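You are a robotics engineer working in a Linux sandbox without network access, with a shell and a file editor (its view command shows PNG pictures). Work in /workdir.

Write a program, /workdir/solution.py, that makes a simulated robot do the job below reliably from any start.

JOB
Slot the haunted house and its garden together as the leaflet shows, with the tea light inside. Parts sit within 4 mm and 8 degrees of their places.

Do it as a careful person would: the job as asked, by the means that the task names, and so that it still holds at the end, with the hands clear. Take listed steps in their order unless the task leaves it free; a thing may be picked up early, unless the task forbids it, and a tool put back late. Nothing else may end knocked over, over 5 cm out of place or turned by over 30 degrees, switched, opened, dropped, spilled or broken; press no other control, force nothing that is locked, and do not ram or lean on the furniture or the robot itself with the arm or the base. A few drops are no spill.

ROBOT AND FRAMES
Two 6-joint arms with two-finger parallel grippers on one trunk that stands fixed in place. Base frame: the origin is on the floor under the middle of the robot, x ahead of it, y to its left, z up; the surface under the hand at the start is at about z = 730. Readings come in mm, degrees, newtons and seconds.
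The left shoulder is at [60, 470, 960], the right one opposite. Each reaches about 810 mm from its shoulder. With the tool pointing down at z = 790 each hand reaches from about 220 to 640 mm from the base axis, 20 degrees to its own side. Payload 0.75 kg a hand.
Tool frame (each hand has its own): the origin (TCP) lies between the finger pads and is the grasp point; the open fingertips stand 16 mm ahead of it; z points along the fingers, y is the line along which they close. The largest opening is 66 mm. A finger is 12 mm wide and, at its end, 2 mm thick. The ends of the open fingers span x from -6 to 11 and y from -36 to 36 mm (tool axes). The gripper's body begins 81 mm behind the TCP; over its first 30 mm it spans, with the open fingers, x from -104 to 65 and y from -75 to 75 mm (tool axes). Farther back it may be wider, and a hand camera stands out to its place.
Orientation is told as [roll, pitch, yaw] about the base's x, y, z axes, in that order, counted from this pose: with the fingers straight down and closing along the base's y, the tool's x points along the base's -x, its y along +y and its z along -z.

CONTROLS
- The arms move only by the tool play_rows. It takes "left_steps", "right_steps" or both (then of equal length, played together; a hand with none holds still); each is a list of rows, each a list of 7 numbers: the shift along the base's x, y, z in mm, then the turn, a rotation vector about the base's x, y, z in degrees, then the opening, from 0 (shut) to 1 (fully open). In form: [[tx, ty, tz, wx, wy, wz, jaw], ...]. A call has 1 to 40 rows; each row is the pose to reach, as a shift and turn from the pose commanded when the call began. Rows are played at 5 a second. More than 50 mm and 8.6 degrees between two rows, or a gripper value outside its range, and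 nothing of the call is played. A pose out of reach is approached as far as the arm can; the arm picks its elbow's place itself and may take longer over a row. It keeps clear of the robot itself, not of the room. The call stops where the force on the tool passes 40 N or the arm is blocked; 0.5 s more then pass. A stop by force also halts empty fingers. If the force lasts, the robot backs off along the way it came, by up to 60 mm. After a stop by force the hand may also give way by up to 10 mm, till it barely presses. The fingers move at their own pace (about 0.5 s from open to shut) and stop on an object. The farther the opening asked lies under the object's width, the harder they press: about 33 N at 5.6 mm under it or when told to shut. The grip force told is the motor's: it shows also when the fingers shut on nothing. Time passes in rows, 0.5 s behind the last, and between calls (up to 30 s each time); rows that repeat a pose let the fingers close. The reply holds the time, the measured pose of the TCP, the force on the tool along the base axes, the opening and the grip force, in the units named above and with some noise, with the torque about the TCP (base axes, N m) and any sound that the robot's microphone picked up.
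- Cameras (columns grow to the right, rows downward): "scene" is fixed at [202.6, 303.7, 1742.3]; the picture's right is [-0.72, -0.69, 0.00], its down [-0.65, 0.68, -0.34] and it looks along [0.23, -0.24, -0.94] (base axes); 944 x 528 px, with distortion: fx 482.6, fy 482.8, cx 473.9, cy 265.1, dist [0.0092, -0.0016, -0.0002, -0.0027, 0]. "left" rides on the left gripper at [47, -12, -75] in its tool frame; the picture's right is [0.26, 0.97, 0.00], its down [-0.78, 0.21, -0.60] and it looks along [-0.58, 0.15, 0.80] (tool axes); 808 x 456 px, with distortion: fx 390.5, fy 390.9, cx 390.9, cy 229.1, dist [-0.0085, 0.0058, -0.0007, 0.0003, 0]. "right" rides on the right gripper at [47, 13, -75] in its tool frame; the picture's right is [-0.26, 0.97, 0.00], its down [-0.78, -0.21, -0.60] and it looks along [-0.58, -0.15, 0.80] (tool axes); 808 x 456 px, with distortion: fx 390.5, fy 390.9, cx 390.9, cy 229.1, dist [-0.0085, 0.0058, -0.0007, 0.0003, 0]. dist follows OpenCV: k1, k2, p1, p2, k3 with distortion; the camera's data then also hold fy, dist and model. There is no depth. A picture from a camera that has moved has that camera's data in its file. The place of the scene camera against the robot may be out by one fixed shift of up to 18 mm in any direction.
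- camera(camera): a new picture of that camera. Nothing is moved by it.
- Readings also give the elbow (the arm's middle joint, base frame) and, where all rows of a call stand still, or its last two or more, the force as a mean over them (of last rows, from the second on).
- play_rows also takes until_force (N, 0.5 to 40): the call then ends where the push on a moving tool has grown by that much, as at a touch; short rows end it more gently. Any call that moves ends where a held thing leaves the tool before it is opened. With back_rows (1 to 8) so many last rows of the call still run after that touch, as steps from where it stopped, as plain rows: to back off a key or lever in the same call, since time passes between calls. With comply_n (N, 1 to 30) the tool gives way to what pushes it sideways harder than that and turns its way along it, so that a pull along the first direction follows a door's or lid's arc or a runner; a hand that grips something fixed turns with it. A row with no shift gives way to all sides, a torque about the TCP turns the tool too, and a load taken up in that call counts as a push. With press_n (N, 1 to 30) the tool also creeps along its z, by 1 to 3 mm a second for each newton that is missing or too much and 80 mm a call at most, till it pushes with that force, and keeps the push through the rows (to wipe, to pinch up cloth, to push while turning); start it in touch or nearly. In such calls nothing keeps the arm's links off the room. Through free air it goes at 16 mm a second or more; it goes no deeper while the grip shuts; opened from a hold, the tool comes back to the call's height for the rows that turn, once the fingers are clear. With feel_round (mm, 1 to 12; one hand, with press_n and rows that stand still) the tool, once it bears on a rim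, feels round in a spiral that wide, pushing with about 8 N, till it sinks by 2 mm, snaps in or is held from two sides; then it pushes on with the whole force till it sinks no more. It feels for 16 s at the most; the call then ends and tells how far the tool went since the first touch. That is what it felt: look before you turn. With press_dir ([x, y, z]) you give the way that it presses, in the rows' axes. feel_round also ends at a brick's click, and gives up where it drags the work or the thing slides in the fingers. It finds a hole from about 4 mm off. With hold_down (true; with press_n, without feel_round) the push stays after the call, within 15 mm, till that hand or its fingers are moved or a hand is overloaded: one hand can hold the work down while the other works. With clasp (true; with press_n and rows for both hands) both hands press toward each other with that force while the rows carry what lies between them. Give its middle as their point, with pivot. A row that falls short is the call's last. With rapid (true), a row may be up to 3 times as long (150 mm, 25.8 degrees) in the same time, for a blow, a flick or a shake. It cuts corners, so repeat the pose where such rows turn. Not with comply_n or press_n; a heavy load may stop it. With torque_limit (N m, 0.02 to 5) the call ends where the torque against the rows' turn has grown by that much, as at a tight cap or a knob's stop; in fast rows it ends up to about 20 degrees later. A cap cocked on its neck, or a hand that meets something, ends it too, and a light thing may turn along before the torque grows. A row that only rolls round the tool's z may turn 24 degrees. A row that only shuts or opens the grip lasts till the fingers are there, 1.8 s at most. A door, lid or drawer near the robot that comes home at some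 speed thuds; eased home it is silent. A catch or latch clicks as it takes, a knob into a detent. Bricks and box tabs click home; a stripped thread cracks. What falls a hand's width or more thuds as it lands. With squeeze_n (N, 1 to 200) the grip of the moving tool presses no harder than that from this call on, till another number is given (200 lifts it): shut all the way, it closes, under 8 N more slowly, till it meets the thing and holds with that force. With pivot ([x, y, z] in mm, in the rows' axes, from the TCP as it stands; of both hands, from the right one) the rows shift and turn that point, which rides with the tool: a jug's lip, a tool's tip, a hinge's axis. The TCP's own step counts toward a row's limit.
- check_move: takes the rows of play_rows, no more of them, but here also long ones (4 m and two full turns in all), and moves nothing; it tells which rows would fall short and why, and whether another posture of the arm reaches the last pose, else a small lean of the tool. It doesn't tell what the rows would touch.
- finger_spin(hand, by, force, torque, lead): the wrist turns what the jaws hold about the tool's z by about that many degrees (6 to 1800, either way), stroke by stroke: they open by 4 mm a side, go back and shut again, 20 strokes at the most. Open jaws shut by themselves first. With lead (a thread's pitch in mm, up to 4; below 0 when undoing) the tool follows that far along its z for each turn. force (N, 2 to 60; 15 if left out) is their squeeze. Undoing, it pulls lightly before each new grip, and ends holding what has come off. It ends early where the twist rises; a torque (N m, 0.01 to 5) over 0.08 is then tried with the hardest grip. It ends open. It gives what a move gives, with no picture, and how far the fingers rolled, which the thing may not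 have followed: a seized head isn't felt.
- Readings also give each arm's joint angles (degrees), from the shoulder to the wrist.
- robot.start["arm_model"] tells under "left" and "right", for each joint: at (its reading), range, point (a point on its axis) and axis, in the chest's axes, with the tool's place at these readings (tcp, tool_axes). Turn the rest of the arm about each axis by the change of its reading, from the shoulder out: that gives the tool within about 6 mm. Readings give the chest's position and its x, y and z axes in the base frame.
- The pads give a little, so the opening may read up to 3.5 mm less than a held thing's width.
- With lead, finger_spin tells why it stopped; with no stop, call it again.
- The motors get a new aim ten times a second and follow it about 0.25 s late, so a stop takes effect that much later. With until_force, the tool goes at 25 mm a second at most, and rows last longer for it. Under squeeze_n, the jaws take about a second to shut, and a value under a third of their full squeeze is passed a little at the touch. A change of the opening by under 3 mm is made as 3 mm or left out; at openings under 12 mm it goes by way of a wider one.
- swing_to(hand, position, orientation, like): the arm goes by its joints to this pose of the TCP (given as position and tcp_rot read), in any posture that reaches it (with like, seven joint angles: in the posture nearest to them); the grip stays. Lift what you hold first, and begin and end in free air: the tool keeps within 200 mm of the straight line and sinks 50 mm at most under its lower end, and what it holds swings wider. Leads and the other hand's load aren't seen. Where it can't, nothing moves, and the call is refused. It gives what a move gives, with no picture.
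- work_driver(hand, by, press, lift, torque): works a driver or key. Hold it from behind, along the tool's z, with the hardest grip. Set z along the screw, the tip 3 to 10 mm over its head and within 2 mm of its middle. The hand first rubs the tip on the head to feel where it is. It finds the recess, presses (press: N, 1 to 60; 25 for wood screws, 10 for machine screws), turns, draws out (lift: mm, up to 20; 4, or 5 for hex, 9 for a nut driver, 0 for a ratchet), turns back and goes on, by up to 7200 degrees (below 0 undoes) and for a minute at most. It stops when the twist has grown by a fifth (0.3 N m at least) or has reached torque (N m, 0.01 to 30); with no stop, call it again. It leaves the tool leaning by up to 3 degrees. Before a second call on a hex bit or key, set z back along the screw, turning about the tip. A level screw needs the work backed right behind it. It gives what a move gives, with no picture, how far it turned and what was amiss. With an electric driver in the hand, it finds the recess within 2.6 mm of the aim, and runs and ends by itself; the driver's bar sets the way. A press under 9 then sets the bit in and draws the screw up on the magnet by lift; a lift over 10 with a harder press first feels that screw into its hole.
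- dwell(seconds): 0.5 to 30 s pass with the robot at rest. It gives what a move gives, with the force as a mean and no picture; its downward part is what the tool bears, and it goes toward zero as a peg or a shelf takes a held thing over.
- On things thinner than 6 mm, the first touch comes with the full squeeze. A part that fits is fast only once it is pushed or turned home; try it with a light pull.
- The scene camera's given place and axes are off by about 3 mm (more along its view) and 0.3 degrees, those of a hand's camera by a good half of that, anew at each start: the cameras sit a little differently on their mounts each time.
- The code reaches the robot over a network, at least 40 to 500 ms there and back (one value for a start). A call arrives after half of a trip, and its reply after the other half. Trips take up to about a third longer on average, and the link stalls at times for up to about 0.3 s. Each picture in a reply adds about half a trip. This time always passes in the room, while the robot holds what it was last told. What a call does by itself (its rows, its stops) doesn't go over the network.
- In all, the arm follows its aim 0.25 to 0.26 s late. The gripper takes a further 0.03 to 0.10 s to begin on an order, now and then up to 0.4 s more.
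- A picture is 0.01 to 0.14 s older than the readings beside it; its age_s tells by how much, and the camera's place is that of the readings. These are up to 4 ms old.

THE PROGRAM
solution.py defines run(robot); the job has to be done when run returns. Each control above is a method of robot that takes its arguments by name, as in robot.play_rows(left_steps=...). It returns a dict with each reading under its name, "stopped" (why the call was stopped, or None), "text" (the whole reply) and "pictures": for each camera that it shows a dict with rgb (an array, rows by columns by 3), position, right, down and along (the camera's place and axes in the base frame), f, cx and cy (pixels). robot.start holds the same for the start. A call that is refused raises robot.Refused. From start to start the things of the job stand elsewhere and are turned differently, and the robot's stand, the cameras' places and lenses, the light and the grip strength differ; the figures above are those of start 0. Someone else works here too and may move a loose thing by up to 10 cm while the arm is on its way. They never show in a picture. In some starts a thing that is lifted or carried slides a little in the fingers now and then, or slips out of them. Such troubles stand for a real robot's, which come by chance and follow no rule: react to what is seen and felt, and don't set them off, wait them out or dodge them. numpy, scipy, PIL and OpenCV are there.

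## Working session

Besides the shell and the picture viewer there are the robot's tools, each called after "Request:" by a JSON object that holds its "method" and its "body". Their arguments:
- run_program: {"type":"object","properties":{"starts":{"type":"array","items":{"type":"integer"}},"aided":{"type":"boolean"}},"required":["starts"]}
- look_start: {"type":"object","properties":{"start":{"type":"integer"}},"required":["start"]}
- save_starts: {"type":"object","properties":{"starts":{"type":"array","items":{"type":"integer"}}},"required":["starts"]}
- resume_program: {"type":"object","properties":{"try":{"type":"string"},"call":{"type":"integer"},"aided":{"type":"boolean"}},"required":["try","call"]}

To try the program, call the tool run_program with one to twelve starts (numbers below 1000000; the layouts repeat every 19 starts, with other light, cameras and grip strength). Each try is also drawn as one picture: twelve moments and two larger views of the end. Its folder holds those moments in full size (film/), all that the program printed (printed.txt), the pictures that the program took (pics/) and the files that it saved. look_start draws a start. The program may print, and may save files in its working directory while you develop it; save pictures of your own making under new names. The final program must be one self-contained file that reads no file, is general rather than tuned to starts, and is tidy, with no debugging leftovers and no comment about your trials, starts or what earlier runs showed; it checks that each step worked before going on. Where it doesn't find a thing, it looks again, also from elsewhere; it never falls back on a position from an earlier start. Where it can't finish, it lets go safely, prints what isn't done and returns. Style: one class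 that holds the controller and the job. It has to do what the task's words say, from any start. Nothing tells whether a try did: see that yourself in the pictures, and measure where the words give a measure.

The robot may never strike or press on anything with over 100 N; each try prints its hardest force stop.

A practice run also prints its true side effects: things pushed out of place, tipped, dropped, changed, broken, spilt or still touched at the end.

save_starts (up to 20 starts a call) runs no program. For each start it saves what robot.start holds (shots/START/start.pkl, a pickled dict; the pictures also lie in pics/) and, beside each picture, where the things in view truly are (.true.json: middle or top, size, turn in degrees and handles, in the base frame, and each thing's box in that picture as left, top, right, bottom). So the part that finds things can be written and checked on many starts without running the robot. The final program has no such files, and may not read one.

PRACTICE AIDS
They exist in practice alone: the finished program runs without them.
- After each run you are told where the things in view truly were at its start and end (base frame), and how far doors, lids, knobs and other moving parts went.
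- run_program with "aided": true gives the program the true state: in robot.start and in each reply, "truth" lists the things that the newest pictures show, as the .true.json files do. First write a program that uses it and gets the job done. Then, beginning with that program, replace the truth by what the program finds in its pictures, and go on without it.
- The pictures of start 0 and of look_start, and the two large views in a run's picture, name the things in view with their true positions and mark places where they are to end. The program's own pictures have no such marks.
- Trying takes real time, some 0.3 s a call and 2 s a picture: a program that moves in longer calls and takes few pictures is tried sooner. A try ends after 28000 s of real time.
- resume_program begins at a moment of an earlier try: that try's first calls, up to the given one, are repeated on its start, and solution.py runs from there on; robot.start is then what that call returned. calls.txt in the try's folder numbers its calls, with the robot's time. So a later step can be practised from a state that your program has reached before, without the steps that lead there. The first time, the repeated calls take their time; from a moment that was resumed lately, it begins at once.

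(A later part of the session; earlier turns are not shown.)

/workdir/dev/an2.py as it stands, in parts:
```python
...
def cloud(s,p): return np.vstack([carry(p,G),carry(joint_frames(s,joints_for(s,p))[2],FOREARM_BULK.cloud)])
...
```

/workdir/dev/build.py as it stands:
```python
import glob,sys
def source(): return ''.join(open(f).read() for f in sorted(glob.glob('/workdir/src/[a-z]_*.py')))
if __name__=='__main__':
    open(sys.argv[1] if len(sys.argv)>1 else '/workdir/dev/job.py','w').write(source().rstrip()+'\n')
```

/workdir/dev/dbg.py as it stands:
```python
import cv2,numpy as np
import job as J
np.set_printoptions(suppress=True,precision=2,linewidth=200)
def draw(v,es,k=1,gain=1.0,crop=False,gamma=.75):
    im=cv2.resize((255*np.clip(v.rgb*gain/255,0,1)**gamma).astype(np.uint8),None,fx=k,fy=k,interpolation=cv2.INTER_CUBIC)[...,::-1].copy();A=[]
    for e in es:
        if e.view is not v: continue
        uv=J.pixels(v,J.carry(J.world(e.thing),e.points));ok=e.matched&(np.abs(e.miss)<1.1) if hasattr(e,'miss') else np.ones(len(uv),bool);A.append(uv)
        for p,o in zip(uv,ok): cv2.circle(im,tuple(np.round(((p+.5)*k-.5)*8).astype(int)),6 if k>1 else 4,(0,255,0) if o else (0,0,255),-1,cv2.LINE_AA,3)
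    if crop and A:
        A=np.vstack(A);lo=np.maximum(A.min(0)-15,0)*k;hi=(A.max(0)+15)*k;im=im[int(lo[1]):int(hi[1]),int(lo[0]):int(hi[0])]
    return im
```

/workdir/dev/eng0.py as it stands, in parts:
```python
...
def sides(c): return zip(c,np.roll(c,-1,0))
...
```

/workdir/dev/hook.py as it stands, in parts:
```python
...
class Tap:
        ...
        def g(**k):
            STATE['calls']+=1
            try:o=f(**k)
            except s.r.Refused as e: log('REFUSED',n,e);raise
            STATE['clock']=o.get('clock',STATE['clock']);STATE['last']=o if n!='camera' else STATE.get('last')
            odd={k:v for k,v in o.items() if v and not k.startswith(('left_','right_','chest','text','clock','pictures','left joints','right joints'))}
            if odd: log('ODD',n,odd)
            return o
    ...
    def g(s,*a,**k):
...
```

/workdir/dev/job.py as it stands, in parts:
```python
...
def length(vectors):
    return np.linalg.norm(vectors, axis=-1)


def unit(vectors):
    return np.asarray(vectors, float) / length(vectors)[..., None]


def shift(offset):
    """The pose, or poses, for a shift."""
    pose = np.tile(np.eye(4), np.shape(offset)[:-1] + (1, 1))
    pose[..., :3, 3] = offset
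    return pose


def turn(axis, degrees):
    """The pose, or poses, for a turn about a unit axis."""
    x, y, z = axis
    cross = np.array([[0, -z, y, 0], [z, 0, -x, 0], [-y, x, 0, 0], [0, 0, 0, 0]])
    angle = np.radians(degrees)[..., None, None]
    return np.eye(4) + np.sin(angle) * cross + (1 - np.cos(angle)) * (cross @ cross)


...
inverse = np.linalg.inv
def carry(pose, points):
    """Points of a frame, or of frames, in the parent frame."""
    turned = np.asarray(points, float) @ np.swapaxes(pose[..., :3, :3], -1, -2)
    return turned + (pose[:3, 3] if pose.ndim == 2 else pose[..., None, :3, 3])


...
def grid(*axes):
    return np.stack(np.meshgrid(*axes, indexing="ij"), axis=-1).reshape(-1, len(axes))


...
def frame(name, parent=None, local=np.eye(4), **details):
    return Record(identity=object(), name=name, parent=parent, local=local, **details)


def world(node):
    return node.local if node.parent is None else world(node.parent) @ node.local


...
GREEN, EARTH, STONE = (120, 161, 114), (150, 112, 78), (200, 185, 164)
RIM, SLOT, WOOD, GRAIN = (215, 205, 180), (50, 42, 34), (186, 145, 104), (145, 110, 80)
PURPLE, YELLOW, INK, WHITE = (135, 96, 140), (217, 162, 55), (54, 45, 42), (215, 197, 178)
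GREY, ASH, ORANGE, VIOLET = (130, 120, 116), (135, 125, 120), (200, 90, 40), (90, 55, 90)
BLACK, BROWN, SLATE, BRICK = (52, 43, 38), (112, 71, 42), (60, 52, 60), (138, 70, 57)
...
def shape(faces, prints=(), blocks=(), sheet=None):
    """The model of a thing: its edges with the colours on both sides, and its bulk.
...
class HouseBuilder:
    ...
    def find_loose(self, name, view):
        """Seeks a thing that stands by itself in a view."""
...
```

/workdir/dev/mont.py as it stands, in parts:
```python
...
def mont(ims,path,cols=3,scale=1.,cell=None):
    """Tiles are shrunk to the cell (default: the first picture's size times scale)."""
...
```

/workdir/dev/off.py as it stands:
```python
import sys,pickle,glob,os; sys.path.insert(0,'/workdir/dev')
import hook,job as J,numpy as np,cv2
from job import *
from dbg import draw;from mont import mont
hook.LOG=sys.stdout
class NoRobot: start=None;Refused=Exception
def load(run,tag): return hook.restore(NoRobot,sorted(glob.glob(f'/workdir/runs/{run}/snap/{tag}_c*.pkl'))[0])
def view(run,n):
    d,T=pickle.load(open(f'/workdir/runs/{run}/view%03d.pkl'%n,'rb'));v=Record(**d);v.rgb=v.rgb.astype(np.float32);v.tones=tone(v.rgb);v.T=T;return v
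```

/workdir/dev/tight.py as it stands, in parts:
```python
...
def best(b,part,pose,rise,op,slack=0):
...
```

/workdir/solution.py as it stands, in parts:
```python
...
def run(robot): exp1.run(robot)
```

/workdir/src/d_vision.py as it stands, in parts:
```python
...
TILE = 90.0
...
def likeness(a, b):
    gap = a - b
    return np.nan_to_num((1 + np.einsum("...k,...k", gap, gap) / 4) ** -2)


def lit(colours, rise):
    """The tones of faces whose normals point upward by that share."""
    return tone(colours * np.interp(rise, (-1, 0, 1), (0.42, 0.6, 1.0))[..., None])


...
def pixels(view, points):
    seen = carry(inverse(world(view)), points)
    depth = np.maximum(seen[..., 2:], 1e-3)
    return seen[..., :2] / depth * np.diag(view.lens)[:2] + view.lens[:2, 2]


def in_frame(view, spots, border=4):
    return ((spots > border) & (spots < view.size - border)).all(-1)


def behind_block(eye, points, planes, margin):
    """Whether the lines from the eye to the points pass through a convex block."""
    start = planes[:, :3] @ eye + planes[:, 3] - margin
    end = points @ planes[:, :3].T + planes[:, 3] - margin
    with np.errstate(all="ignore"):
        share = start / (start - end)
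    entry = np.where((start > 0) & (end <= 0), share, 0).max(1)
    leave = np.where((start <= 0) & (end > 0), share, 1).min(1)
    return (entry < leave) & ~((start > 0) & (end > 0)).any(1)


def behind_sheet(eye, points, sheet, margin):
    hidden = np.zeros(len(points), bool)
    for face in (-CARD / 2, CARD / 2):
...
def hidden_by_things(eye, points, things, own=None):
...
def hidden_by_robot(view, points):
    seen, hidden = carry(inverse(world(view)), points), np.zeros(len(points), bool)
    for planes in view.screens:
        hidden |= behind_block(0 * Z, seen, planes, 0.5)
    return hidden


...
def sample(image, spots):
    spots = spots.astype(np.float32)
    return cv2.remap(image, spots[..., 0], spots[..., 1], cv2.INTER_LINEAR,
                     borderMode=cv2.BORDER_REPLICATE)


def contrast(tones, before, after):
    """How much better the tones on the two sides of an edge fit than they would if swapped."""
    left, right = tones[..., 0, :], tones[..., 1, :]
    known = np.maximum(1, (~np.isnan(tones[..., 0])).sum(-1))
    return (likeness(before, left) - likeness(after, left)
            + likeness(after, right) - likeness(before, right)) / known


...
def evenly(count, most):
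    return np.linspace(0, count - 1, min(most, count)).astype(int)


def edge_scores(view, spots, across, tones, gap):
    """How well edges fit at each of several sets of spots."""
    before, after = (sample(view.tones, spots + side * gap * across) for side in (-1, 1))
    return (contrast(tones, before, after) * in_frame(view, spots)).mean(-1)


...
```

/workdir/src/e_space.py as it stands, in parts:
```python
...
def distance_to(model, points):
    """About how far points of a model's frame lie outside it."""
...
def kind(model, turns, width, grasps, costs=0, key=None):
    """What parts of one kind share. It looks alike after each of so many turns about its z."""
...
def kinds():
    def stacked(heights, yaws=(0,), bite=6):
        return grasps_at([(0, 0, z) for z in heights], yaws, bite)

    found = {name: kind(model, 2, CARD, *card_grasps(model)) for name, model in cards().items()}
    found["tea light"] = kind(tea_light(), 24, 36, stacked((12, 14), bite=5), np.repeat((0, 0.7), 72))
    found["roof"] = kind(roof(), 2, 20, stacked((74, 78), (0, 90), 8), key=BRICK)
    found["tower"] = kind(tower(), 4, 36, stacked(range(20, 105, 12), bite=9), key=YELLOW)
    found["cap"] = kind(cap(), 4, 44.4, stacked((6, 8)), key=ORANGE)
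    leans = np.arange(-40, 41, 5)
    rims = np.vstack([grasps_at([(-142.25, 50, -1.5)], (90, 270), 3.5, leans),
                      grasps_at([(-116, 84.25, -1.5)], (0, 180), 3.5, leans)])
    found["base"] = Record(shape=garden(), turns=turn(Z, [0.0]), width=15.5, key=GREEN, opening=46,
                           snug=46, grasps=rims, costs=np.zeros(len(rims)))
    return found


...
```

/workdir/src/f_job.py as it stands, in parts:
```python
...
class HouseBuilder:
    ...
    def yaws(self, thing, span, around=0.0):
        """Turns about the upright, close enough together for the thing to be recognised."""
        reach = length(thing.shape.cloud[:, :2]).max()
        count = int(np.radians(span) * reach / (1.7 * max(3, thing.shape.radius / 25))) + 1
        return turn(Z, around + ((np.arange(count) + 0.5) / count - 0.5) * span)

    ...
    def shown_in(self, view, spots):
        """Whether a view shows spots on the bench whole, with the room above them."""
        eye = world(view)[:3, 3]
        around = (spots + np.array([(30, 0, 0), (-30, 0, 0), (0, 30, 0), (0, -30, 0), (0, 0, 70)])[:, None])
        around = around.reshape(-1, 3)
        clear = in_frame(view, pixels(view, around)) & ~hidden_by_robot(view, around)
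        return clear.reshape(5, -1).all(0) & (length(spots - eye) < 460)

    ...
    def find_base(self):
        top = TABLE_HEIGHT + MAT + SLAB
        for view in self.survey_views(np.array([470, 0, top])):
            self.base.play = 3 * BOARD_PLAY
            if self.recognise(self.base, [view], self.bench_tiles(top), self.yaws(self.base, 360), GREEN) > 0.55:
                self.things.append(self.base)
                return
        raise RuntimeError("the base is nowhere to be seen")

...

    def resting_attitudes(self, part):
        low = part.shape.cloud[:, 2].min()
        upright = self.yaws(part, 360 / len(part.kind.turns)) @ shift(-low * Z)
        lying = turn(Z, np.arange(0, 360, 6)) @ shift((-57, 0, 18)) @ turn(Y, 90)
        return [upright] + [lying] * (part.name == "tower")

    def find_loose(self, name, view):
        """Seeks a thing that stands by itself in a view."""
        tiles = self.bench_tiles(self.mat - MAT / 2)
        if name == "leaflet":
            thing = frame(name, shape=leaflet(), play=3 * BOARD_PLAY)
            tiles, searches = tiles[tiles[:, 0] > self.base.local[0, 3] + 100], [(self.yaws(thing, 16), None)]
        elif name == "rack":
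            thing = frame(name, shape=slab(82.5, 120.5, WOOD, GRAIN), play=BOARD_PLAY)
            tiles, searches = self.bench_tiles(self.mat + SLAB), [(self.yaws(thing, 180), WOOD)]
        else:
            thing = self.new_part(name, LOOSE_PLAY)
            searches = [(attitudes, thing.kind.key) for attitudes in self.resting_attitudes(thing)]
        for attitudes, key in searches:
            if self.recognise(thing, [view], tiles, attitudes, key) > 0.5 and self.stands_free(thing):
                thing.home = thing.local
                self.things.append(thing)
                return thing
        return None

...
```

```bash
cd /workdir; sed -n '1,/T base/p' runs/017_start3/trace.txt | grep -v " f [lr] " | cut -c1-130 | awk 'NR<=140'
```

```text
     4 c2  > find_base
     8 c4   R base [1] 0.96 [479.2  42.7 753.2  -1.7   0.8 -88.9]
     8 c4  > calibrate
    32 c6   R base [2] 0.96 [480.4  43.9 751.8  -1.6   0.7 -88.5]
    32 c6   M1 ok [2] 1047/0.96 | base 1047/0.96 [-0. -0.  0. -0.  0.  0.]
    36 c8   R base [3] 0.97 [486.3  47.3 750.1   0.1   0.3 -90.1]
    36 c8   M2 ok [3] 1273/0.97 | base 1273/0.97 [-0.  0.  0. -0. -0.  0.]
    45 c11   R base [4] 0.96 [490.4  46.9 752.2  -0.   -0.2 -89.9]
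    45 c11   M3 ok [4] 998/0.96 | base 998/0.96 [-0. -0.  0. -0. -0. -0.]
    49 c13   R base [5] 0.96 [488.6  47.  749.7  -0.   -0.1 -90.1]
    49 c13   M4 ok [5] 1021/0.96 | base 1021/0.96 [0. 0. 0. 0. 0. 0.]
    54 c15   R base [6] 0.98 [487.3  47.1 751.3  -0.1  -0.  -90.1]
    54 c15   M5 ok [6] 1280/0.98 | base 1280/0.98 [ 0.  0. -0. -0. -0. -0.]
    54 c15   > park right
    62 c18   R base [7] 0.96 [487.8  46.5 752.7  -0.3   0.1 -90.1]
    62 c18   M6 ok [7] 1138/0.96 | base 1138/0.96 [-0.  0. -0.  0.  0.  0.]
    67 c20   R base [8] 0.96 [486.7  46.3 752.   -0.1   0.1 -90.2]
    67 c20   M7 ok [8] 1252/0.96 | base 1252/0.96 [ 0. -0.  0. -0.  0.  0.]
    67 c20   > park left
    82 c25   R base [9] 0.96 [475.8  43.1 749.1  -1.6   3.1 -92. ]
    82 c25   M8 ok [9] 987/0.96 | base 987/0.96 [ 0.  0. -0. -0.  0.  0.]
    93 c28   R base [10] 0.96 [493.8  47.2 755.7   1.4  -0.3 -91. ]
    93 c28   M9 ok [10] 1023/0.96 | base 1023/0.96 [-0.  0. -0.  0.  0.  0.]
    97 c30   R base [11] 0.97 [486.7  46.3 751.5  -0.    0.2 -89.9]
    97 c30   M10 ok [11] 1247/0.97 | base 1247/0.97 [ 0.  0. -0.  0.  0. -0.]
   105 c33   R base [12] 0.96 [488.6  44.9 750.2   0.3  -0.1 -90.1]
   105 c33   M11 ok [12] 1199/0.97 | base 1199/0.97 [-0. -0. -0. -0. -0. -0.]
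   110 c35   R base [13] 0.97 [487.4  44.  748.2  -0.2   0.3 -90.1]
   110 c35   M12 ok [13] 1161/0.97 | base 1161/0.97 [-0. -0. -0.  0. -0.  0.]
   115 c37   R base [14] 0.97 [488.6  45.8 750.7   0.   -0.1 -89.9]
   115 c37   M13 ok [14] 1326/0.97 | base 1326/0.97 [ 0. -0.  0.  0.  0. -0.]
   124 c40   R base [15] 0.96 [488.9  46.4 750.7   0.2   0.2 -89.8]
   124 c40   M14 ok [15] 1316/0.96 | base 1316/0.96 [-0.  0.  0.  0. -0.  0.]
   124 c40   > park right
   128 c41  cpu 37.344821713
   128 c41  > survey
   133 c43   R tea light [16] 0.87 [317.7  28.3 734.8  -0.    0.   -0.6]
   157 c45   R rack [17] 0.84 [555.6 346.7 749.1   0.2   0.2   0.1]
   157 c45   > read_rack rack
   173 c49    R rack [18, 19] 0.68 [555.1 348.2 750.1   0.8   0.8   0.2]
   173 c49    R window wall [18, 19] 0.90 [618.1 409.2 748.2   0.    0.4  89.8]
   173 c49    R door wall [18, 19] 0.94 [618.7 282.2 748.2  -0.   -0.1  90.1]
   173 c49    R side wall [18, 19] 0.98 [553.5 282.3 737.8   0.3   0.1  90.1]
   173 c49    R gravestone [18, 19] 0.25 [624.  413.3 750.4  -0.8  -1.   89.9]
   173 c49    R fence [18, 19] 0.75 [493.2 282.  748.6   0.    0.3  90.1]
   173 c49    R side wall [18, 19] 0.92 [553.2 409.4 738.8   0.1  -0.2  90. ]
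   173 c49    R fence [18, 19] 0.72 [492.6 408.9 750.4   0.    0.1  89.9]
   173 c49   R rack [18] 0.68 [764.2 347.9 746.4  -0.1   0.2  -0.1]
   173 c49   > read_rack rack
   209 c53    R rack [20, 21] 0.40 [767.3 353.7 745.5  -0.1  -0.9  -0. ]
   209 c53   R rack [20] 0.58 [729.4 389.2 747.4  -0.2   0.3 -89.9]
   209 c53   > read_rack rack
   246 c57    R rack [22, 23] 0.44 [741.6 395.8 736.3  -1.    0.4 -90.2]
   246 c57   R rack [21] 0.56 [728.7 391.1 747.6   0.2   0.1  90. ]
   246 c57   > read_rack rack
   260 c61    R rack [24, 25] 0.48 [736.5 396.7 743.6   0.5   1.3  89.7]
   260 c61   R leaflet [22] 0.58 [660.4  50.1 739.4  -0.5  -0.2  -0. ]
   260 c61   R rack [22] 0.29 [ 556.2 -248.8  747.9    0.1   -0.1    0.1]
   260 c61   R tower [23] 0.29 [598.3 332.2 732.3   1.1   0.6   0. ]
   260 c61   R rack [24] 0.36 [702.1 359.6 750.4  -2.9   0.1   0.2]
   260 c61   R tower [24] 0.32 [598.8 316.4 734.5   0.9   2.4  -7.2]
   294 c63   R rack [26] 0.88 [ 557.4 -255.3  748.3    0.1    0.2    0.1]
   294 c63   > read_rack rack
   308 c67    R rack [27, 28] 0.81 [ 556.3 -256.4  752.    -0.4    0.9    0.1]
   308 c67    R bat [27, 28] 0.81 [ 553.3 -289.3  751.9   -0.4   -0.5   90.3]
   308 c67    R black tree [27, 28] 0.87 [ 621.7 -189.2  748.3   -0.4   -0.5   90.8]
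   308 c67    R brown tree [27, 28] 0.85 [ 622.2 -305.1  738.9   -0.2    0.3   90.4]
   308 c67    R gravestone [27, 28] 0.83 [ 494.5 -170.4  751.4   -0.9   -0.9   89.9]
   308 c67    R pumpkin [27, 28] 0.64 [ 493.8 -313.8  753.    -0.2   -0.3   90.4]
   308 c67    R ghost [27, 28] 0.80 [ 554.  -190.2  750.5   -0.4   -0.3   90.2]
   308 c67    R gravestone [27, 28] 0.78 [ 495.9 -239.9  751.6   -2.5   -2.2   90.1]
   334 c69   > park left
   359 c75   R roof [31] 0.98 [357.2 316.5 737.   -0.3   0.3 -77.1]
   387 c81   R cap [34] 0.36 [ 353.5 -341.8  742.9   -0.     0.    32.1]
   410 c87   R cap [37] 0.64 [ 352.2 -343.6  746.1    0.4    0.4   32.4]
   440 c103   > read_rack rack
   448 c107    R rack [46, 47] 0.72 [556.  347.4 747.8  -0.   -0.    0. ]
   448 c107   > read_rack rack
   456 c111    R rack [48, 49] 0.87 [ 556.7 -256.4  750.2   -0.3    0.6    0.2]
   456 c111   > read_rack rack
   462 c115    R rack [50, 51] 0.66 [556.1 347.2 747.8  -0.    0.1   0.1]
   462 c115   > read_rack rack
   468 c119    R rack [52, 53] 0.78 [ 556.7 -256.   750.2   -0.3    0.4    0.2]
   513 c139   R tower [63] 0.25 [ 366.2 -442.3  729.2    0.3    0.2  -36.9]
   526 c145   R tower [66] 0.75 [ 365.8 -446.   728.3    0.    -0.1  -35.9]
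   526 c145  T base [488.4  45.7 749.8   0.    0.  -89.9]
```

```bash
cd /workdir; ls runs/017_start3/snap; cat > /tmp/p1.py <<'E'
import sys;sys.path.insert(0,'/workdir/dev')
from off import *
import cProfile,pstats,time
b=load('017_start3','cal')
def go():
  for n in (16,17,26,31,34,35,36,37):
    v=view('017_start3',n)
    for name in('leaflet','rack','cap','tower','roof','tea light'):
        t=time.time();r=b.find_loose(name,v);print(n,name,r is not None,'%.2f'%(time.time()-t))
        if r: b.things.remove(r)
cProfile.run('go()','/tmp/prof');pstats.Stats('/tmp/prof').sort_stats('cumtime').print_stats(22)
E
python3 /tmp/p1.py | cut -c1-150 | paste -sd' ' | fold -w 2000 | sed 's/  */ /g' | sed 's/\([0-9]*\/*[0-9]* [0-9.]* [0-9.]* [0-9.]* [0-9.]* [\/{<]\)/\n\1/g'; python3 - <<'E'
import sys;sys.path.insert(0,'/workdir/dev')
from off import *
ims=[np.clip(view('017_start3',n).rgb,0,255).astype(np.uint8)[...,::-1].copy() for n in (16,17,18,26,29,30,31,32,33,34,35,36,37,38,39,40,41,42,43,44,45,63,66,50)]
mont(ims,'/workdir/pics/g.png',4,0.5)
E
```

```text
cal_c41.pkl
end_c292.pkl
t00_c145.pkl
t01_c194.pkl
t02_c254.pkl
t03_c280.pkl
16 leaflet False 0.16 16 rack False 7.29 16 cap False 0.02 16 tower False 1.04 16 roof False 3.98 0 c41 R tea light [16] 0.87 [317.8 28.4 734.9 -0. 0. -0.4] 16 tea light True 0.22 17 leaflet False 0.10 0 c41 R rack [17] 0.84 [555.6 346.7 749.3 0.3 0.2 0.1] 17 rack True 8.03 17 cap False 0.02 17 tower False 4.64 17 roof False 4.47 17 tea light False 0.24 26 leaflet False 0.10 0 c41 R rack [26] 0.88 [ 557.4 -255.3 748.3 0.1 0.1 0.1] 26 rack True 8.92 26 cap False 0.07 26 tower False 0.05 26 roof False 4.40 0 c41 R tea light [26] 0.35 [318.7 30.7 734. -0. 0. -0.2] 26 tea light False 0.22 31 leaflet False 0.12 0 c41 R rack [31] 0.92 [ 556.1 -254.9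 749. 0.1 0.1 0.1] 31 rack True 15.91 31 cap False 1.07 31 tower False 3.43 0 c41 R roof [31] 0.98 [357.2 316.5 737. -0.3 0.3 -77.1] 31 roof True 7.58 0 c41 R tea light [31] 0.84 [320.4 25.2 734. -0.4 -0. -0.5] 31 tea light True 0.43 34 leaflet False 0.11 0 c41 R rack [34] 0.84 [ 556.7 -260.7 752.6 -0.2 1.2 0. ] 34 rack True 8.17 0 c41 R cap [34] 0.36 [ 353.5 -341.8 742.9 -0. 0. 32.1] 34 cap False 0.67 34 tower False 0.05 34 roof False 6.89 34 tea light False 0.36 35 leaflet False 0.46 0 c41 R rack [35] 0.68 [469.5 347.7 747.9 -0.3 0.1 -0. ] 35 rack True 13.03 35 cap False 0.03 0 c41 R tower [35] 0.29 [556.1 315.2 749.7 69.9 69.1 -68.3] 35 tower False 10.76 35 roof False 2.27 35 tea light False 0.34 36 leaflet False 0.49 0 c41 R rack [36] 0.89 [534.4 347.5 748.6 -0.3 -0. -0. ] 36 rack True 7.90 36 cap False 0.28 36 tower False 5.08 0 c41 R roof [36] 0.46 [714.1 -47.4 738. -0.6 -0.7 -0.2] 36 roof False 2.29 36 tea light False 0.21 37 leaflet False 0.03 0 c41 R rack [37] 0.61 [ 363.4 -501. 749.6 -0. -0. 0.1] 37 rack True 9.30 0 c41 R cap [37] 0.62 [ 352.2 -343.5 745.7 0.5 0.2 32. ] 37 cap True 0.63 37 tower False 0.05 37 roof False 6.32 3
7 tea light False 0.27 Fri Dec 25 02:18:42 2026 /tmp/prof 19806772 function calls (19804602 primitive calls) in 148.539 seconds Ordered by: cumulative time List reduced from 333 to 22 due to restriction <22> ncalls tottime percall cumtime percall filename:lineno(function) 
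1 0.000 0.000 148.539 148.539 {built-in method builtins.exec} 
1 0.000 0.000 148.539 148.539 <string>:1(<module>) 
1 0.001 0.001 148.539 148.539 /tmp/p1.py:5(go) 
48 0.001 0.000 148.480 3.093 /workdir/dev/job.py:1408(find_loose) 
56 0.001 0.000 148.007 2.643 /workdir/dev/hook.py:30(g) 
56 0.002 0.000 147.998 2.643 /workdir/dev/job.py:1218(recognise) 
7760/7704 0.011 0.000 145.091 0.019 {built-in method builtins.sorted} 
188 0.009 0.000 145.085 0.772 /workdir/dev/job.py:1221(<genexpr>) 
56 6.972 0.124 145.076 2.591 /workdir/dev/job.py:772(sightings) 
15880 0.877 0.000 60.817 0.004 /workdir/dev/job.py:672(edge_scores) 
19030 4.170 0.000 59.717 0.003 /workdir/dev/job.py:615(expected_edges) 
430331 20.712 0.000 39.570 0.000 /workdir/dev/job.py:569(behind_block) 
19030 1.135 0.000 39.025 0.002 /workdir/dev/job.py:608(hidden_by_robot) 
84598 20.031 0.000 35.142 0.000 /workdir/dev/job.py:534(likeness) 
16372 1.609 0.000 35.036 0.002 /workdir/dev/job.py:643(contrast) 
1545102 24.038 0.000 24.038 0.000 {method 'reduce' of 'numpy.ufunc' objects} 
62596 9.098 0.000 18.318 0.000 /workdir/dev/job.py:559(pixels) 
47640 2.065 0.000 15.668 0.000 /workdir/dev/job.py:674(<genexpr>) 
32252 0.185 0.000 13.663 0.000 /workdir/dev/job.py:637(sample) 
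32252 12.642 0.000 12.642 0.000 {remap} 
254788 8.893 0.000 9.628 0.000 /workdir/dev/job.py:63(carry) 
41598 3.085 0.000 9.046 0.000 /workdir
/dev/job.py:565(in_frame) 
```

View /workdir/pics/g.png

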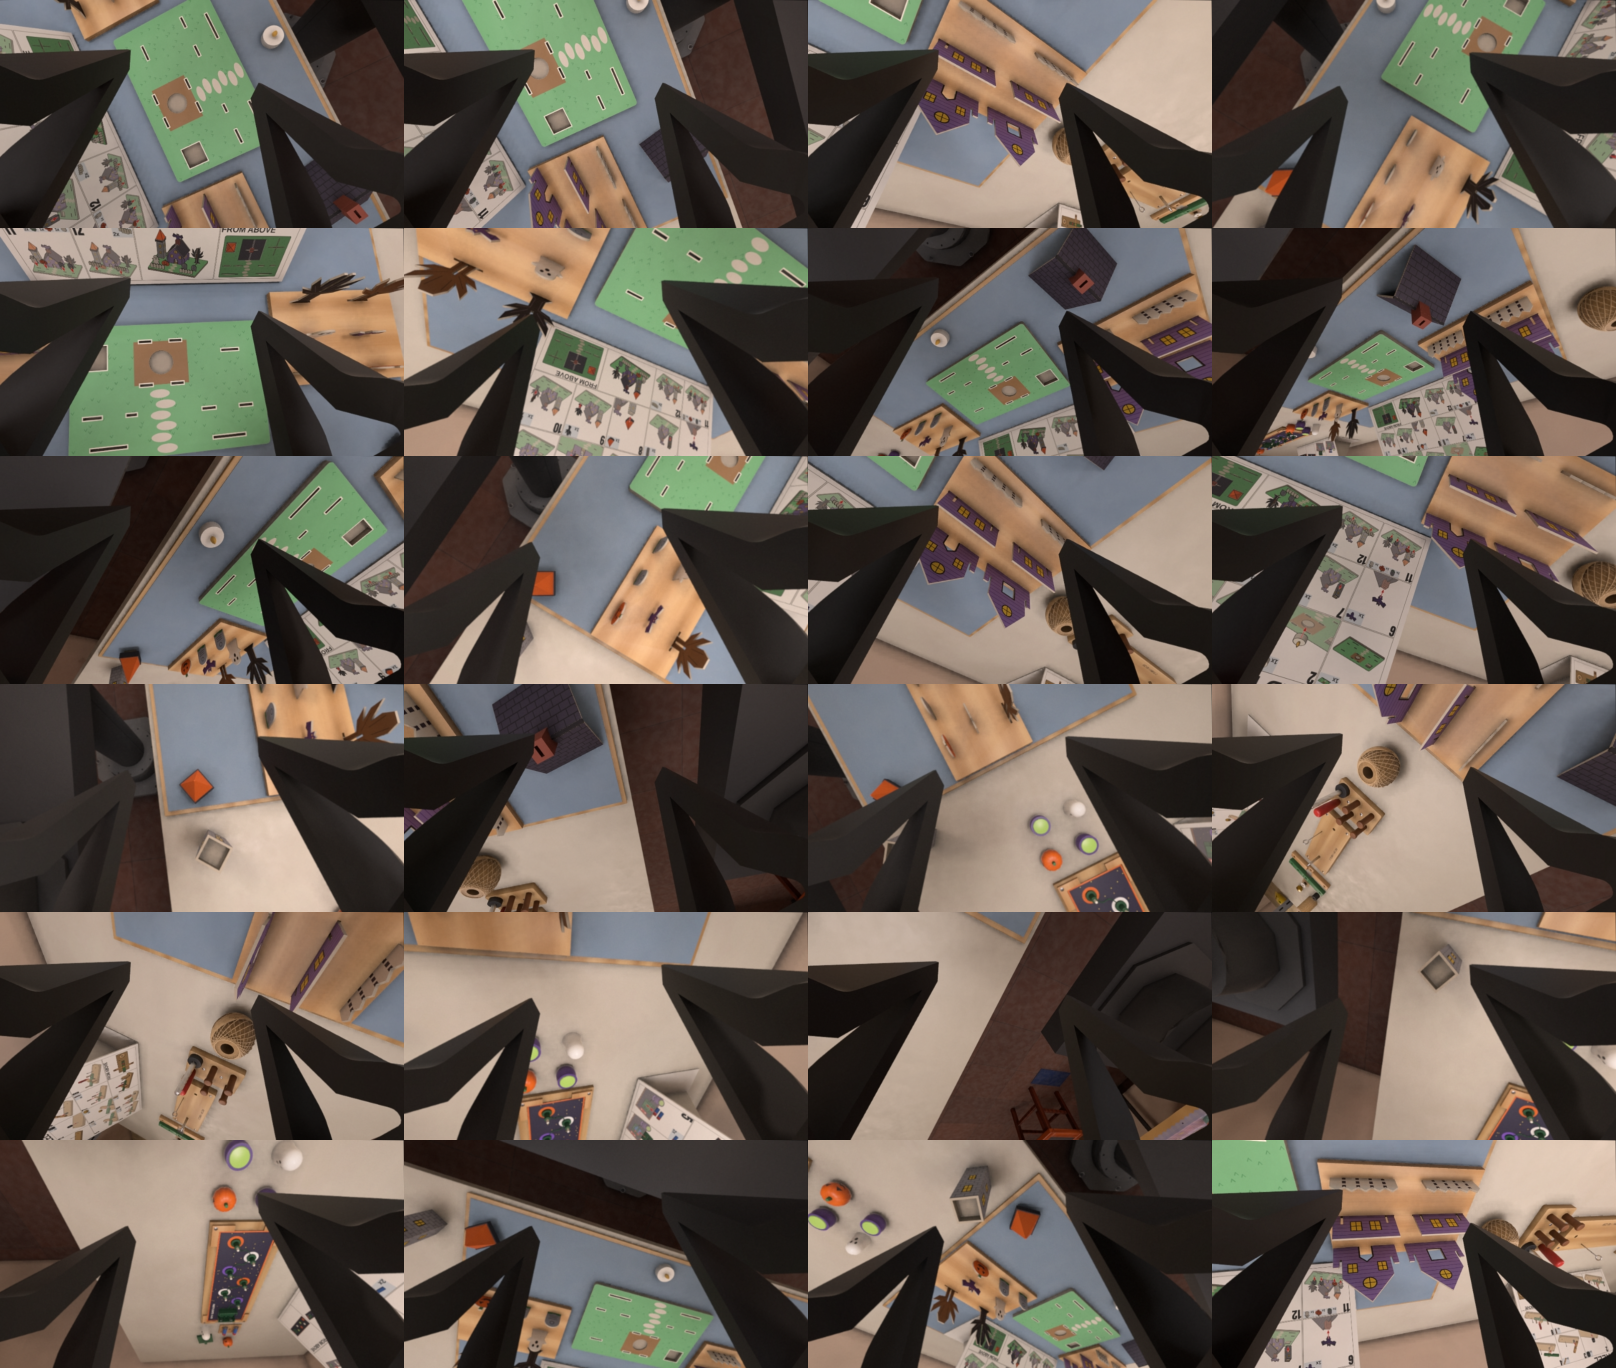

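```bash
cd /workdir
cat > /tmp/ed.py <<'E'
import re,sys
def sub(f,a,b,n=1):
    p='/workdir/src/'+f;s=open(p).read();assert s.count(a)>=1,(f,a[:70]);assert n==0 or s.count(a)==n,(f,s.count(a),a[:70]);open(p,'w').write(s.replace(a,b))
def fn(f,name,new):
    """replace def `name` (top-level or method) by new text"""
    p='/workdir/src/'+f;s=open(p).read();m=re.search(r'^( *)def '+name+r'\(',s,re.M);assert m,(f,name)
    ind=len(m.group(1));e=re.search(r'\n\n+(?= {0,%d}\S)'%ind,s[m.end():]);end=m.end()+e.start() if e else len(s.rstrip())
    new=new.strip('\n')
    rest=s[end:] if new else s[end:].lstrip('\n')
    open(p,'w').write(s[:m.start()]+new+rest)
E
cp /tmp/ed.py dev/ed.py; cd dev; python3 - <<'E'
from ed import *
fn('d_vision.py','expected_edges','''
def expected_edges(view, thing, things, stride=1):
    """The edge points of a thing that a view should show, with the tones on both sides."""
    model, pose, camera, focal = thing.shape, world(thing), world(view), view.lens[0, 0]
    own, ahead, normals, breadths, colours = (values[::stride] for values in (
        model.points, model.along, model.normals, model.breadths, model.colours))
    points, to_eye = carry(pose, own), carry(inverse(pose), camera[:3, 3]) - own
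    distance = length(to_eye)
    facing = np.einsum("nsk,nk->ns", normals, to_eye) / distance[:, None]
    wide = (facing > 0.06) & (facing * breadths * focal / distance[:, None] > 2.2)
    tones = np.where(wide[..., None], lit(colours, normals @ pose[2, :3]), np.nan)
    spots = pixels(view, points)
    along = pixels(view, carry(pose, own + ahead)) - spots
    stretch = length(along)
    keep = np.flatnonzero(
        ~np.isnan(tones).all((1, 2)) & (likeness(tones[:, 0], tones[:, 1]) < 0.7)
        & (stretch * distance / focal > 0.25) & in_frame(view, spots))
    keep = keep[~hidden_by_robot(view, points[keep])]
    keep = keep[~hidden_by_things(camera[:3, 3], points[keep], things, thing)]
    return Record(view=view, thing=thing, points=own[keep], spots=spots[keep],
                  across=along[keep, ::-1] * (-1, 1) / stretch[keep, None],
                  tones=tones[keep].astype(np.float32), weight=np.minimum(1, stretch[keep]))
''')
fn('d_vision.py','behind_block','''
def behind_block(eye, points, planes, margin):
    """Whether the lines from the eye to the points pass through a convex block."""
    start = planes[:, :3] @ eye + planes[:, 3] - margin
    end = planes[:, :3] @ points.T + (planes[:, 3:] - margin)
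    front = start > 0
    hidden = (end[front] <= 0).all(0)
    with np.errstate(all="ignore"):
        share = start[:, None] / (start[:, None] - end[:, hidden])
    leave = np.where(end[~front][:, hidden] > 0, share[~front], 1).min(0, initial=1)
    hidden[hidden] = share[front].max(0, initial=0) < leave
    return hidden
''')
fn('d_vision.py','sightings','''
def without_robot(view):
    """The same view, blank where the robot is in the way."""
    spots = grid(*[np.arange(4, size, 8) for size in view.size[::-1]], [1])[:, (1, 0, 2)]
    hidden = hidden_by_robot(view, carry(world(view), 250 * unit(spots @ inverse(view.lens).T)))
    hidden = hidden.reshape(view.size[1] // 8, -1).astype(np.uint8)
    hidden = cv2.resize(hidden, view.size, interpolation=cv2.INTER_NEAREST)[..., None]
    tones = np.where(hidden, np.float32(np.nan), view.tones)
    return frame("view", None, world(view), lens=view.lens, size=view.size, tones=tones, screens=[])


def key_colour(colour, height, radius, share):
    """Tells at which places of a view a colour fills a share of the disc round a point."""
    def test(view, poses):
        keyed = np.max([likeness(view.tones[::2, ::2], lit(np.array(colour), rise))
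                        for rise in (0, 1)], axis=0) > 0.55
        sums, points = cv2.integral(keyed.astype(np.uint8)), carry(poses, [height * Z])[:, 0]
        spots = pixels(view, points)
        half = radius * view.lens[0, 0] / length(points - world(view)[:3, 3])[:, None]
        (left, top), (right, bottom) = (
            (np.clip(spots + side * half, 0, view.size) / 2).astype(int).T for side in (-1, 1))
        count = sums[bottom, right] - sums[top, right] - sums[bottom, left] + sums[top, left]
        return count > share * half[:, 0] ** 2

    return test


def sightings(view, thing, things, tiles, attitudes, key):
    """The likeliest pose of a thing on each tile and in each attitude, with its score."""
    view, model, found = without_robot(view), thing.shape, []
    pitch, stride = max(3.0, model.radius / 25), 1 + len(model.points) // 250
    shifts = grid(*[np.arange(-TILE / 2, TILE / 2 + 1, pitch)] * 2, [0])
    places = np.asarray(tiles)[:, None] + shifts
    middles = places + carry(attitudes[0], model.middle)
    vacancies = in_frame(view, pixels(view, middles), -model.radius / 2)
    if key:
        vacancies[vacancies] = key(view, shift(places[vacancies]) @ attitudes[0])
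    for other in things:
        vacancies[vacancies] = distance_to(
            other.shape, carry(inverse(world(other)), middles[vacancies])) > 5
    for own, vacant in zip(places, vacancies):
        centre = own[vacant].mean(0) if vacant.any() else None
        for attitude in attitudes if vacant.any() else ():
            thing.local = shift(centre) @ attitude
            edges = expected_edges(view, thing, things + [thing], stride)
            if len(edges.spots) * stride > 20:
                gap = 0.5 + 0.7 * pitch * view.lens[0, 0] / length(centre - view.local[:3, 3])
                kept = own[vacant]
                for count, most in ((14, 50), (70, 1))[len(kept) < 70:]:
                    some = evenly(len(edges.spots), count)
                    spots = pixels(view, carry(attitude, edges.points[some]) + kept[:, None])
                    scores = edge_scores(view, spots, edges.across[some], edges.tones[some], gap)
                    kept = kept[np.argsort(-scores)[:most]]
                found.append((scores.max() * np.sqrt(edges.weight.sum()), shift(kept[0]) @ attitude))
    return sorted(found, key=lambda sighting: -sighting[0])
''')
sub('d_vision.py','''    before, after = (sample(view.tones, spots + side * gap * across) for side in (-1, 1))
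    return (contrast(tones, before, after) * in_frame(view, spots)).mean(-1)''','''    before, after = (sample(view.tones, spots + side * gap * across) for side in (-1, 1))
    shown = in_frame(view, spots) & ~np.isnan(before[..., 0] + after[..., 0])
    return (contrast(tones, before, after) * shown).mean(-1)''')
sub('d_vision.py','''    return np.nan_to_num((1 + np.einsum("...k,...k", gap, gap) / 4) ** -2)''','''    return np.fmax(0, np.square(4 / (4 + np.einsum("...k,...k", gap, gap))))''')
sub('d_vision.py','''    return ((spots > border) & (spots < view.size - border)).all(-1)''','''    inside = (spots > border) & (spots < view.size - border)
    return inside[..., 0] & inside[..., 1]''')
sub('e_space.py','key=BRICK)','key=key_colour(BRICK, 78, 8, 0.5))')
sub('e_space.py',', bite=9), key=YELLOW)',', bite=9))')
sub('e_space.py','key=ORANGE)','key=key_colour(ORANGE, 25, 12, 0.4))')
sub('e_space.py','width=15.5, key=GREEN, opening=46,\n                           snug=46, grasps=rims,','width=15.5, opening=46, snug=46,\n                           key=key_colour(GREEN, 0, 70, 0.25), grasps=rims,')
sub('f_job.py','self.yaws(self.base, 360), GREEN) > 0.55','self.yaws(self.base, 360), self.base.kind.key) > 0.55')
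fn('f_job.py','resting_attitudes','''
    def resting_attitudes(self, part):
        """The ways in which a solid part may rest, each with the colour that gives it away."""
        low = part.shape.cloud[:, 2].min()
        upright = self.yaws(part, 360 / len(part.kind.turns)) @ shift(-low * Z)
        lying = turn(Z, np.arange(0, 360, 6)) @ shift((-57, 0, 18)) @ turn(Y, 90)
        windows = key_colour(YELLOW, 66, 36, 0.015)
        return [(upright, part.kind.key)] + [(lying, windows)] * (part.name == "tower")
''')
sub('f_job.py','searches = [(attitudes, thing.kind.key) for attitudes in self.resting_attitudes(thing)]','searches = self.resting_attitudes(thing)')
sub('f_job.py','[(self.yaws(thing, 180), WOOD)]','[(self.yaws(thing, 180), key_colour(WOOD, 0, 60, 0.4))]')
sub('f_job.py','''        return clear.reshape(5, -1).all(0) & (length(spots - eye) < 460)''','''        aslant = length((spots - eye)[:, :2]) > 70
        return clear.reshape(5, -1).all(0) & aslant & (length(spots - eye) < 460)''')
E
cd ..; python3 dev/build.py; sed -i 's/print_stats(22)/print_stats(14)/' /tmp/p1.py; python3 /tmp/p1.py | cut -c1-130 | grep -v "False 0\.[0-4]" | sed 's/  */ /g'
```

```text
 0 c41 R leaflet [16] 0.99 [662. 44. 740.6 -0.2 0.1 0. ]
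16 leaflet True 0.17
 0 c41 R rack [16] 0.85 [494.7 306.9 752.4 -0.2 0.2 -89.8]
16 rack True 0.57
16 tower False 1.35
 0 c41 R roof [16] 0.27 [223.9 109.4 734.2 0.1 -0.1 -0.2]
 0 c41 R tea light [16] 0.87 [317.8 28.4 734.9 -0. 0. -0.4]
16 tea light True 0.18
 0 c41 R leaflet [17] 1.00 [666.4 50.2 732.3 -0.2 -0. 0. ]
17 leaflet True 0.14
 0 c41 R rack [17] 0.84 [555.6 346.7 749.3 0.3 0.2 0.1]
17 rack True 0.87
17 tower False 2.36
 0 c41 R tea light [17] 0.37 [322.2 31.6 732.5 -0.1 0.1 -0.5]
 0 c41 R rack [26] 0.88 [ 557.4 -255.3 748.3 0.1 0.1 0.1]
26 rack True 0.79
26 tower False 1.65
 0 c41 R tea light [26] 0.35 [318.7 30.7 734. -0. 0. -0.2]
 0 c41 R rack [31] 0.93 [ 555.9 -254.6 749.2 0.1 0.2 0.1]
31 rack True 1.75
31 tower False 3.07
 0 c41 R roof [31] 0.98 [357.2 316.5 737. -0.3 0.3 -77.1]
31 roof True 0.30
 0 c41 R tea light [31] 0.84 [320.4 25.2 734. -0.4 -0. -0.5]
31 tea light True 0.30
 0 c41 R rack [34] 0.84 [ 556.7 -260.7 752.6 -0.2 1.2 0. ]
34 rack True 0.95
 0 c41 R cap [34] 0.36 [ 353.5 -341.8 742.9 -0. 0. 32.1]
34 tower False 1.40
 0 c41 R rack [35] 0.68 [469.5 347.7 747.9 -0.3 0.1 -0. ]
35 rack True 1.27
 0 c41 R tower [35] 0.29 [556.1 315.2 749.7 69.9 69.1 -68.3]
35 tower False 3.47
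 0 c41 R leaflet [36] 0.88 [666.3 49. 732.8 -0. 0. 0.1]
36 leaflet True 0.29
 0 c41 R rack [36] 0.89 [534.4 347.5 748.6 -0.3 -0. -0. ]
36 rack True 0.85
36 tower False 1.79
 0 c41 R rack [37] 0.61 [ 363.4 -501. 749.6 -0. -0. 0.1]
37 rack True 1.35
 0 c41 R cap [37] 0.63 [ 352.2 -343.6 745.9 0.4 0.3 32.2]
37 cap True 0.19
 0 c41 R tower [37] 0.71 [ 366.1 -447. 728.1 0.1 -0.1 -35.7]
37 tower True 1.00
Fri Dec 25 02:20:44 2026 /tmp/prof

 8757715 function calls (8755367 primitive calls) in 29.974 seconds

 Ordered by: cumulative time
 List reduced from 333 to 14 due to restriction <14>

 ncalls tottime percall cumtime percall filename:lineno(function)
 1 0.000 0.000 29.974 29.974 {built-in method builtins.exec}
 1 0.000 0.000 29.974 29.974 <string>:1(<module>)
 1 0.001 0.001 29.974 29.974 /tmp/p1.py:5(go)
 48 0.001 0.000 29.925 0.623 /workdir/dev/job.py:1439(find_loose)
 55 0.001 0.000 29.417 0.535 /workdir/dev/hook.py:30(g)
 55 0.003 0.000 29.405 0.535 /workdir/dev/job.py:1246(recognise)
8190/8135 0.011 0.000 26.689 0.003 {built-in method builtins.sorted}
 187 0.012 0.000 26.683 0.143 /workdir/dev/job.py:1249(<genexpr>)
 55 2.163 0.039 26.670 0.485 /workdir/dev/job.py:803(sightings)
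 18474 0.425 0.000 10.517 0.001 /workdir/dev/job.py:676(edge_scores)
 11872 1.453 0.000 8.325 0.001 /workdir/dev/job.py:618(expected_edges)
 19002 0.458 0.000 5.384 0.000 /workdir/dev/job.py:647(contrast)
 44416 2.289 0.000 5.271 0.000 /workdir/dev/job.py:559(pixels)
 87942 3.157 0.000 5.155 0.000 /workdir/dev/job.py:534(likeness)
```

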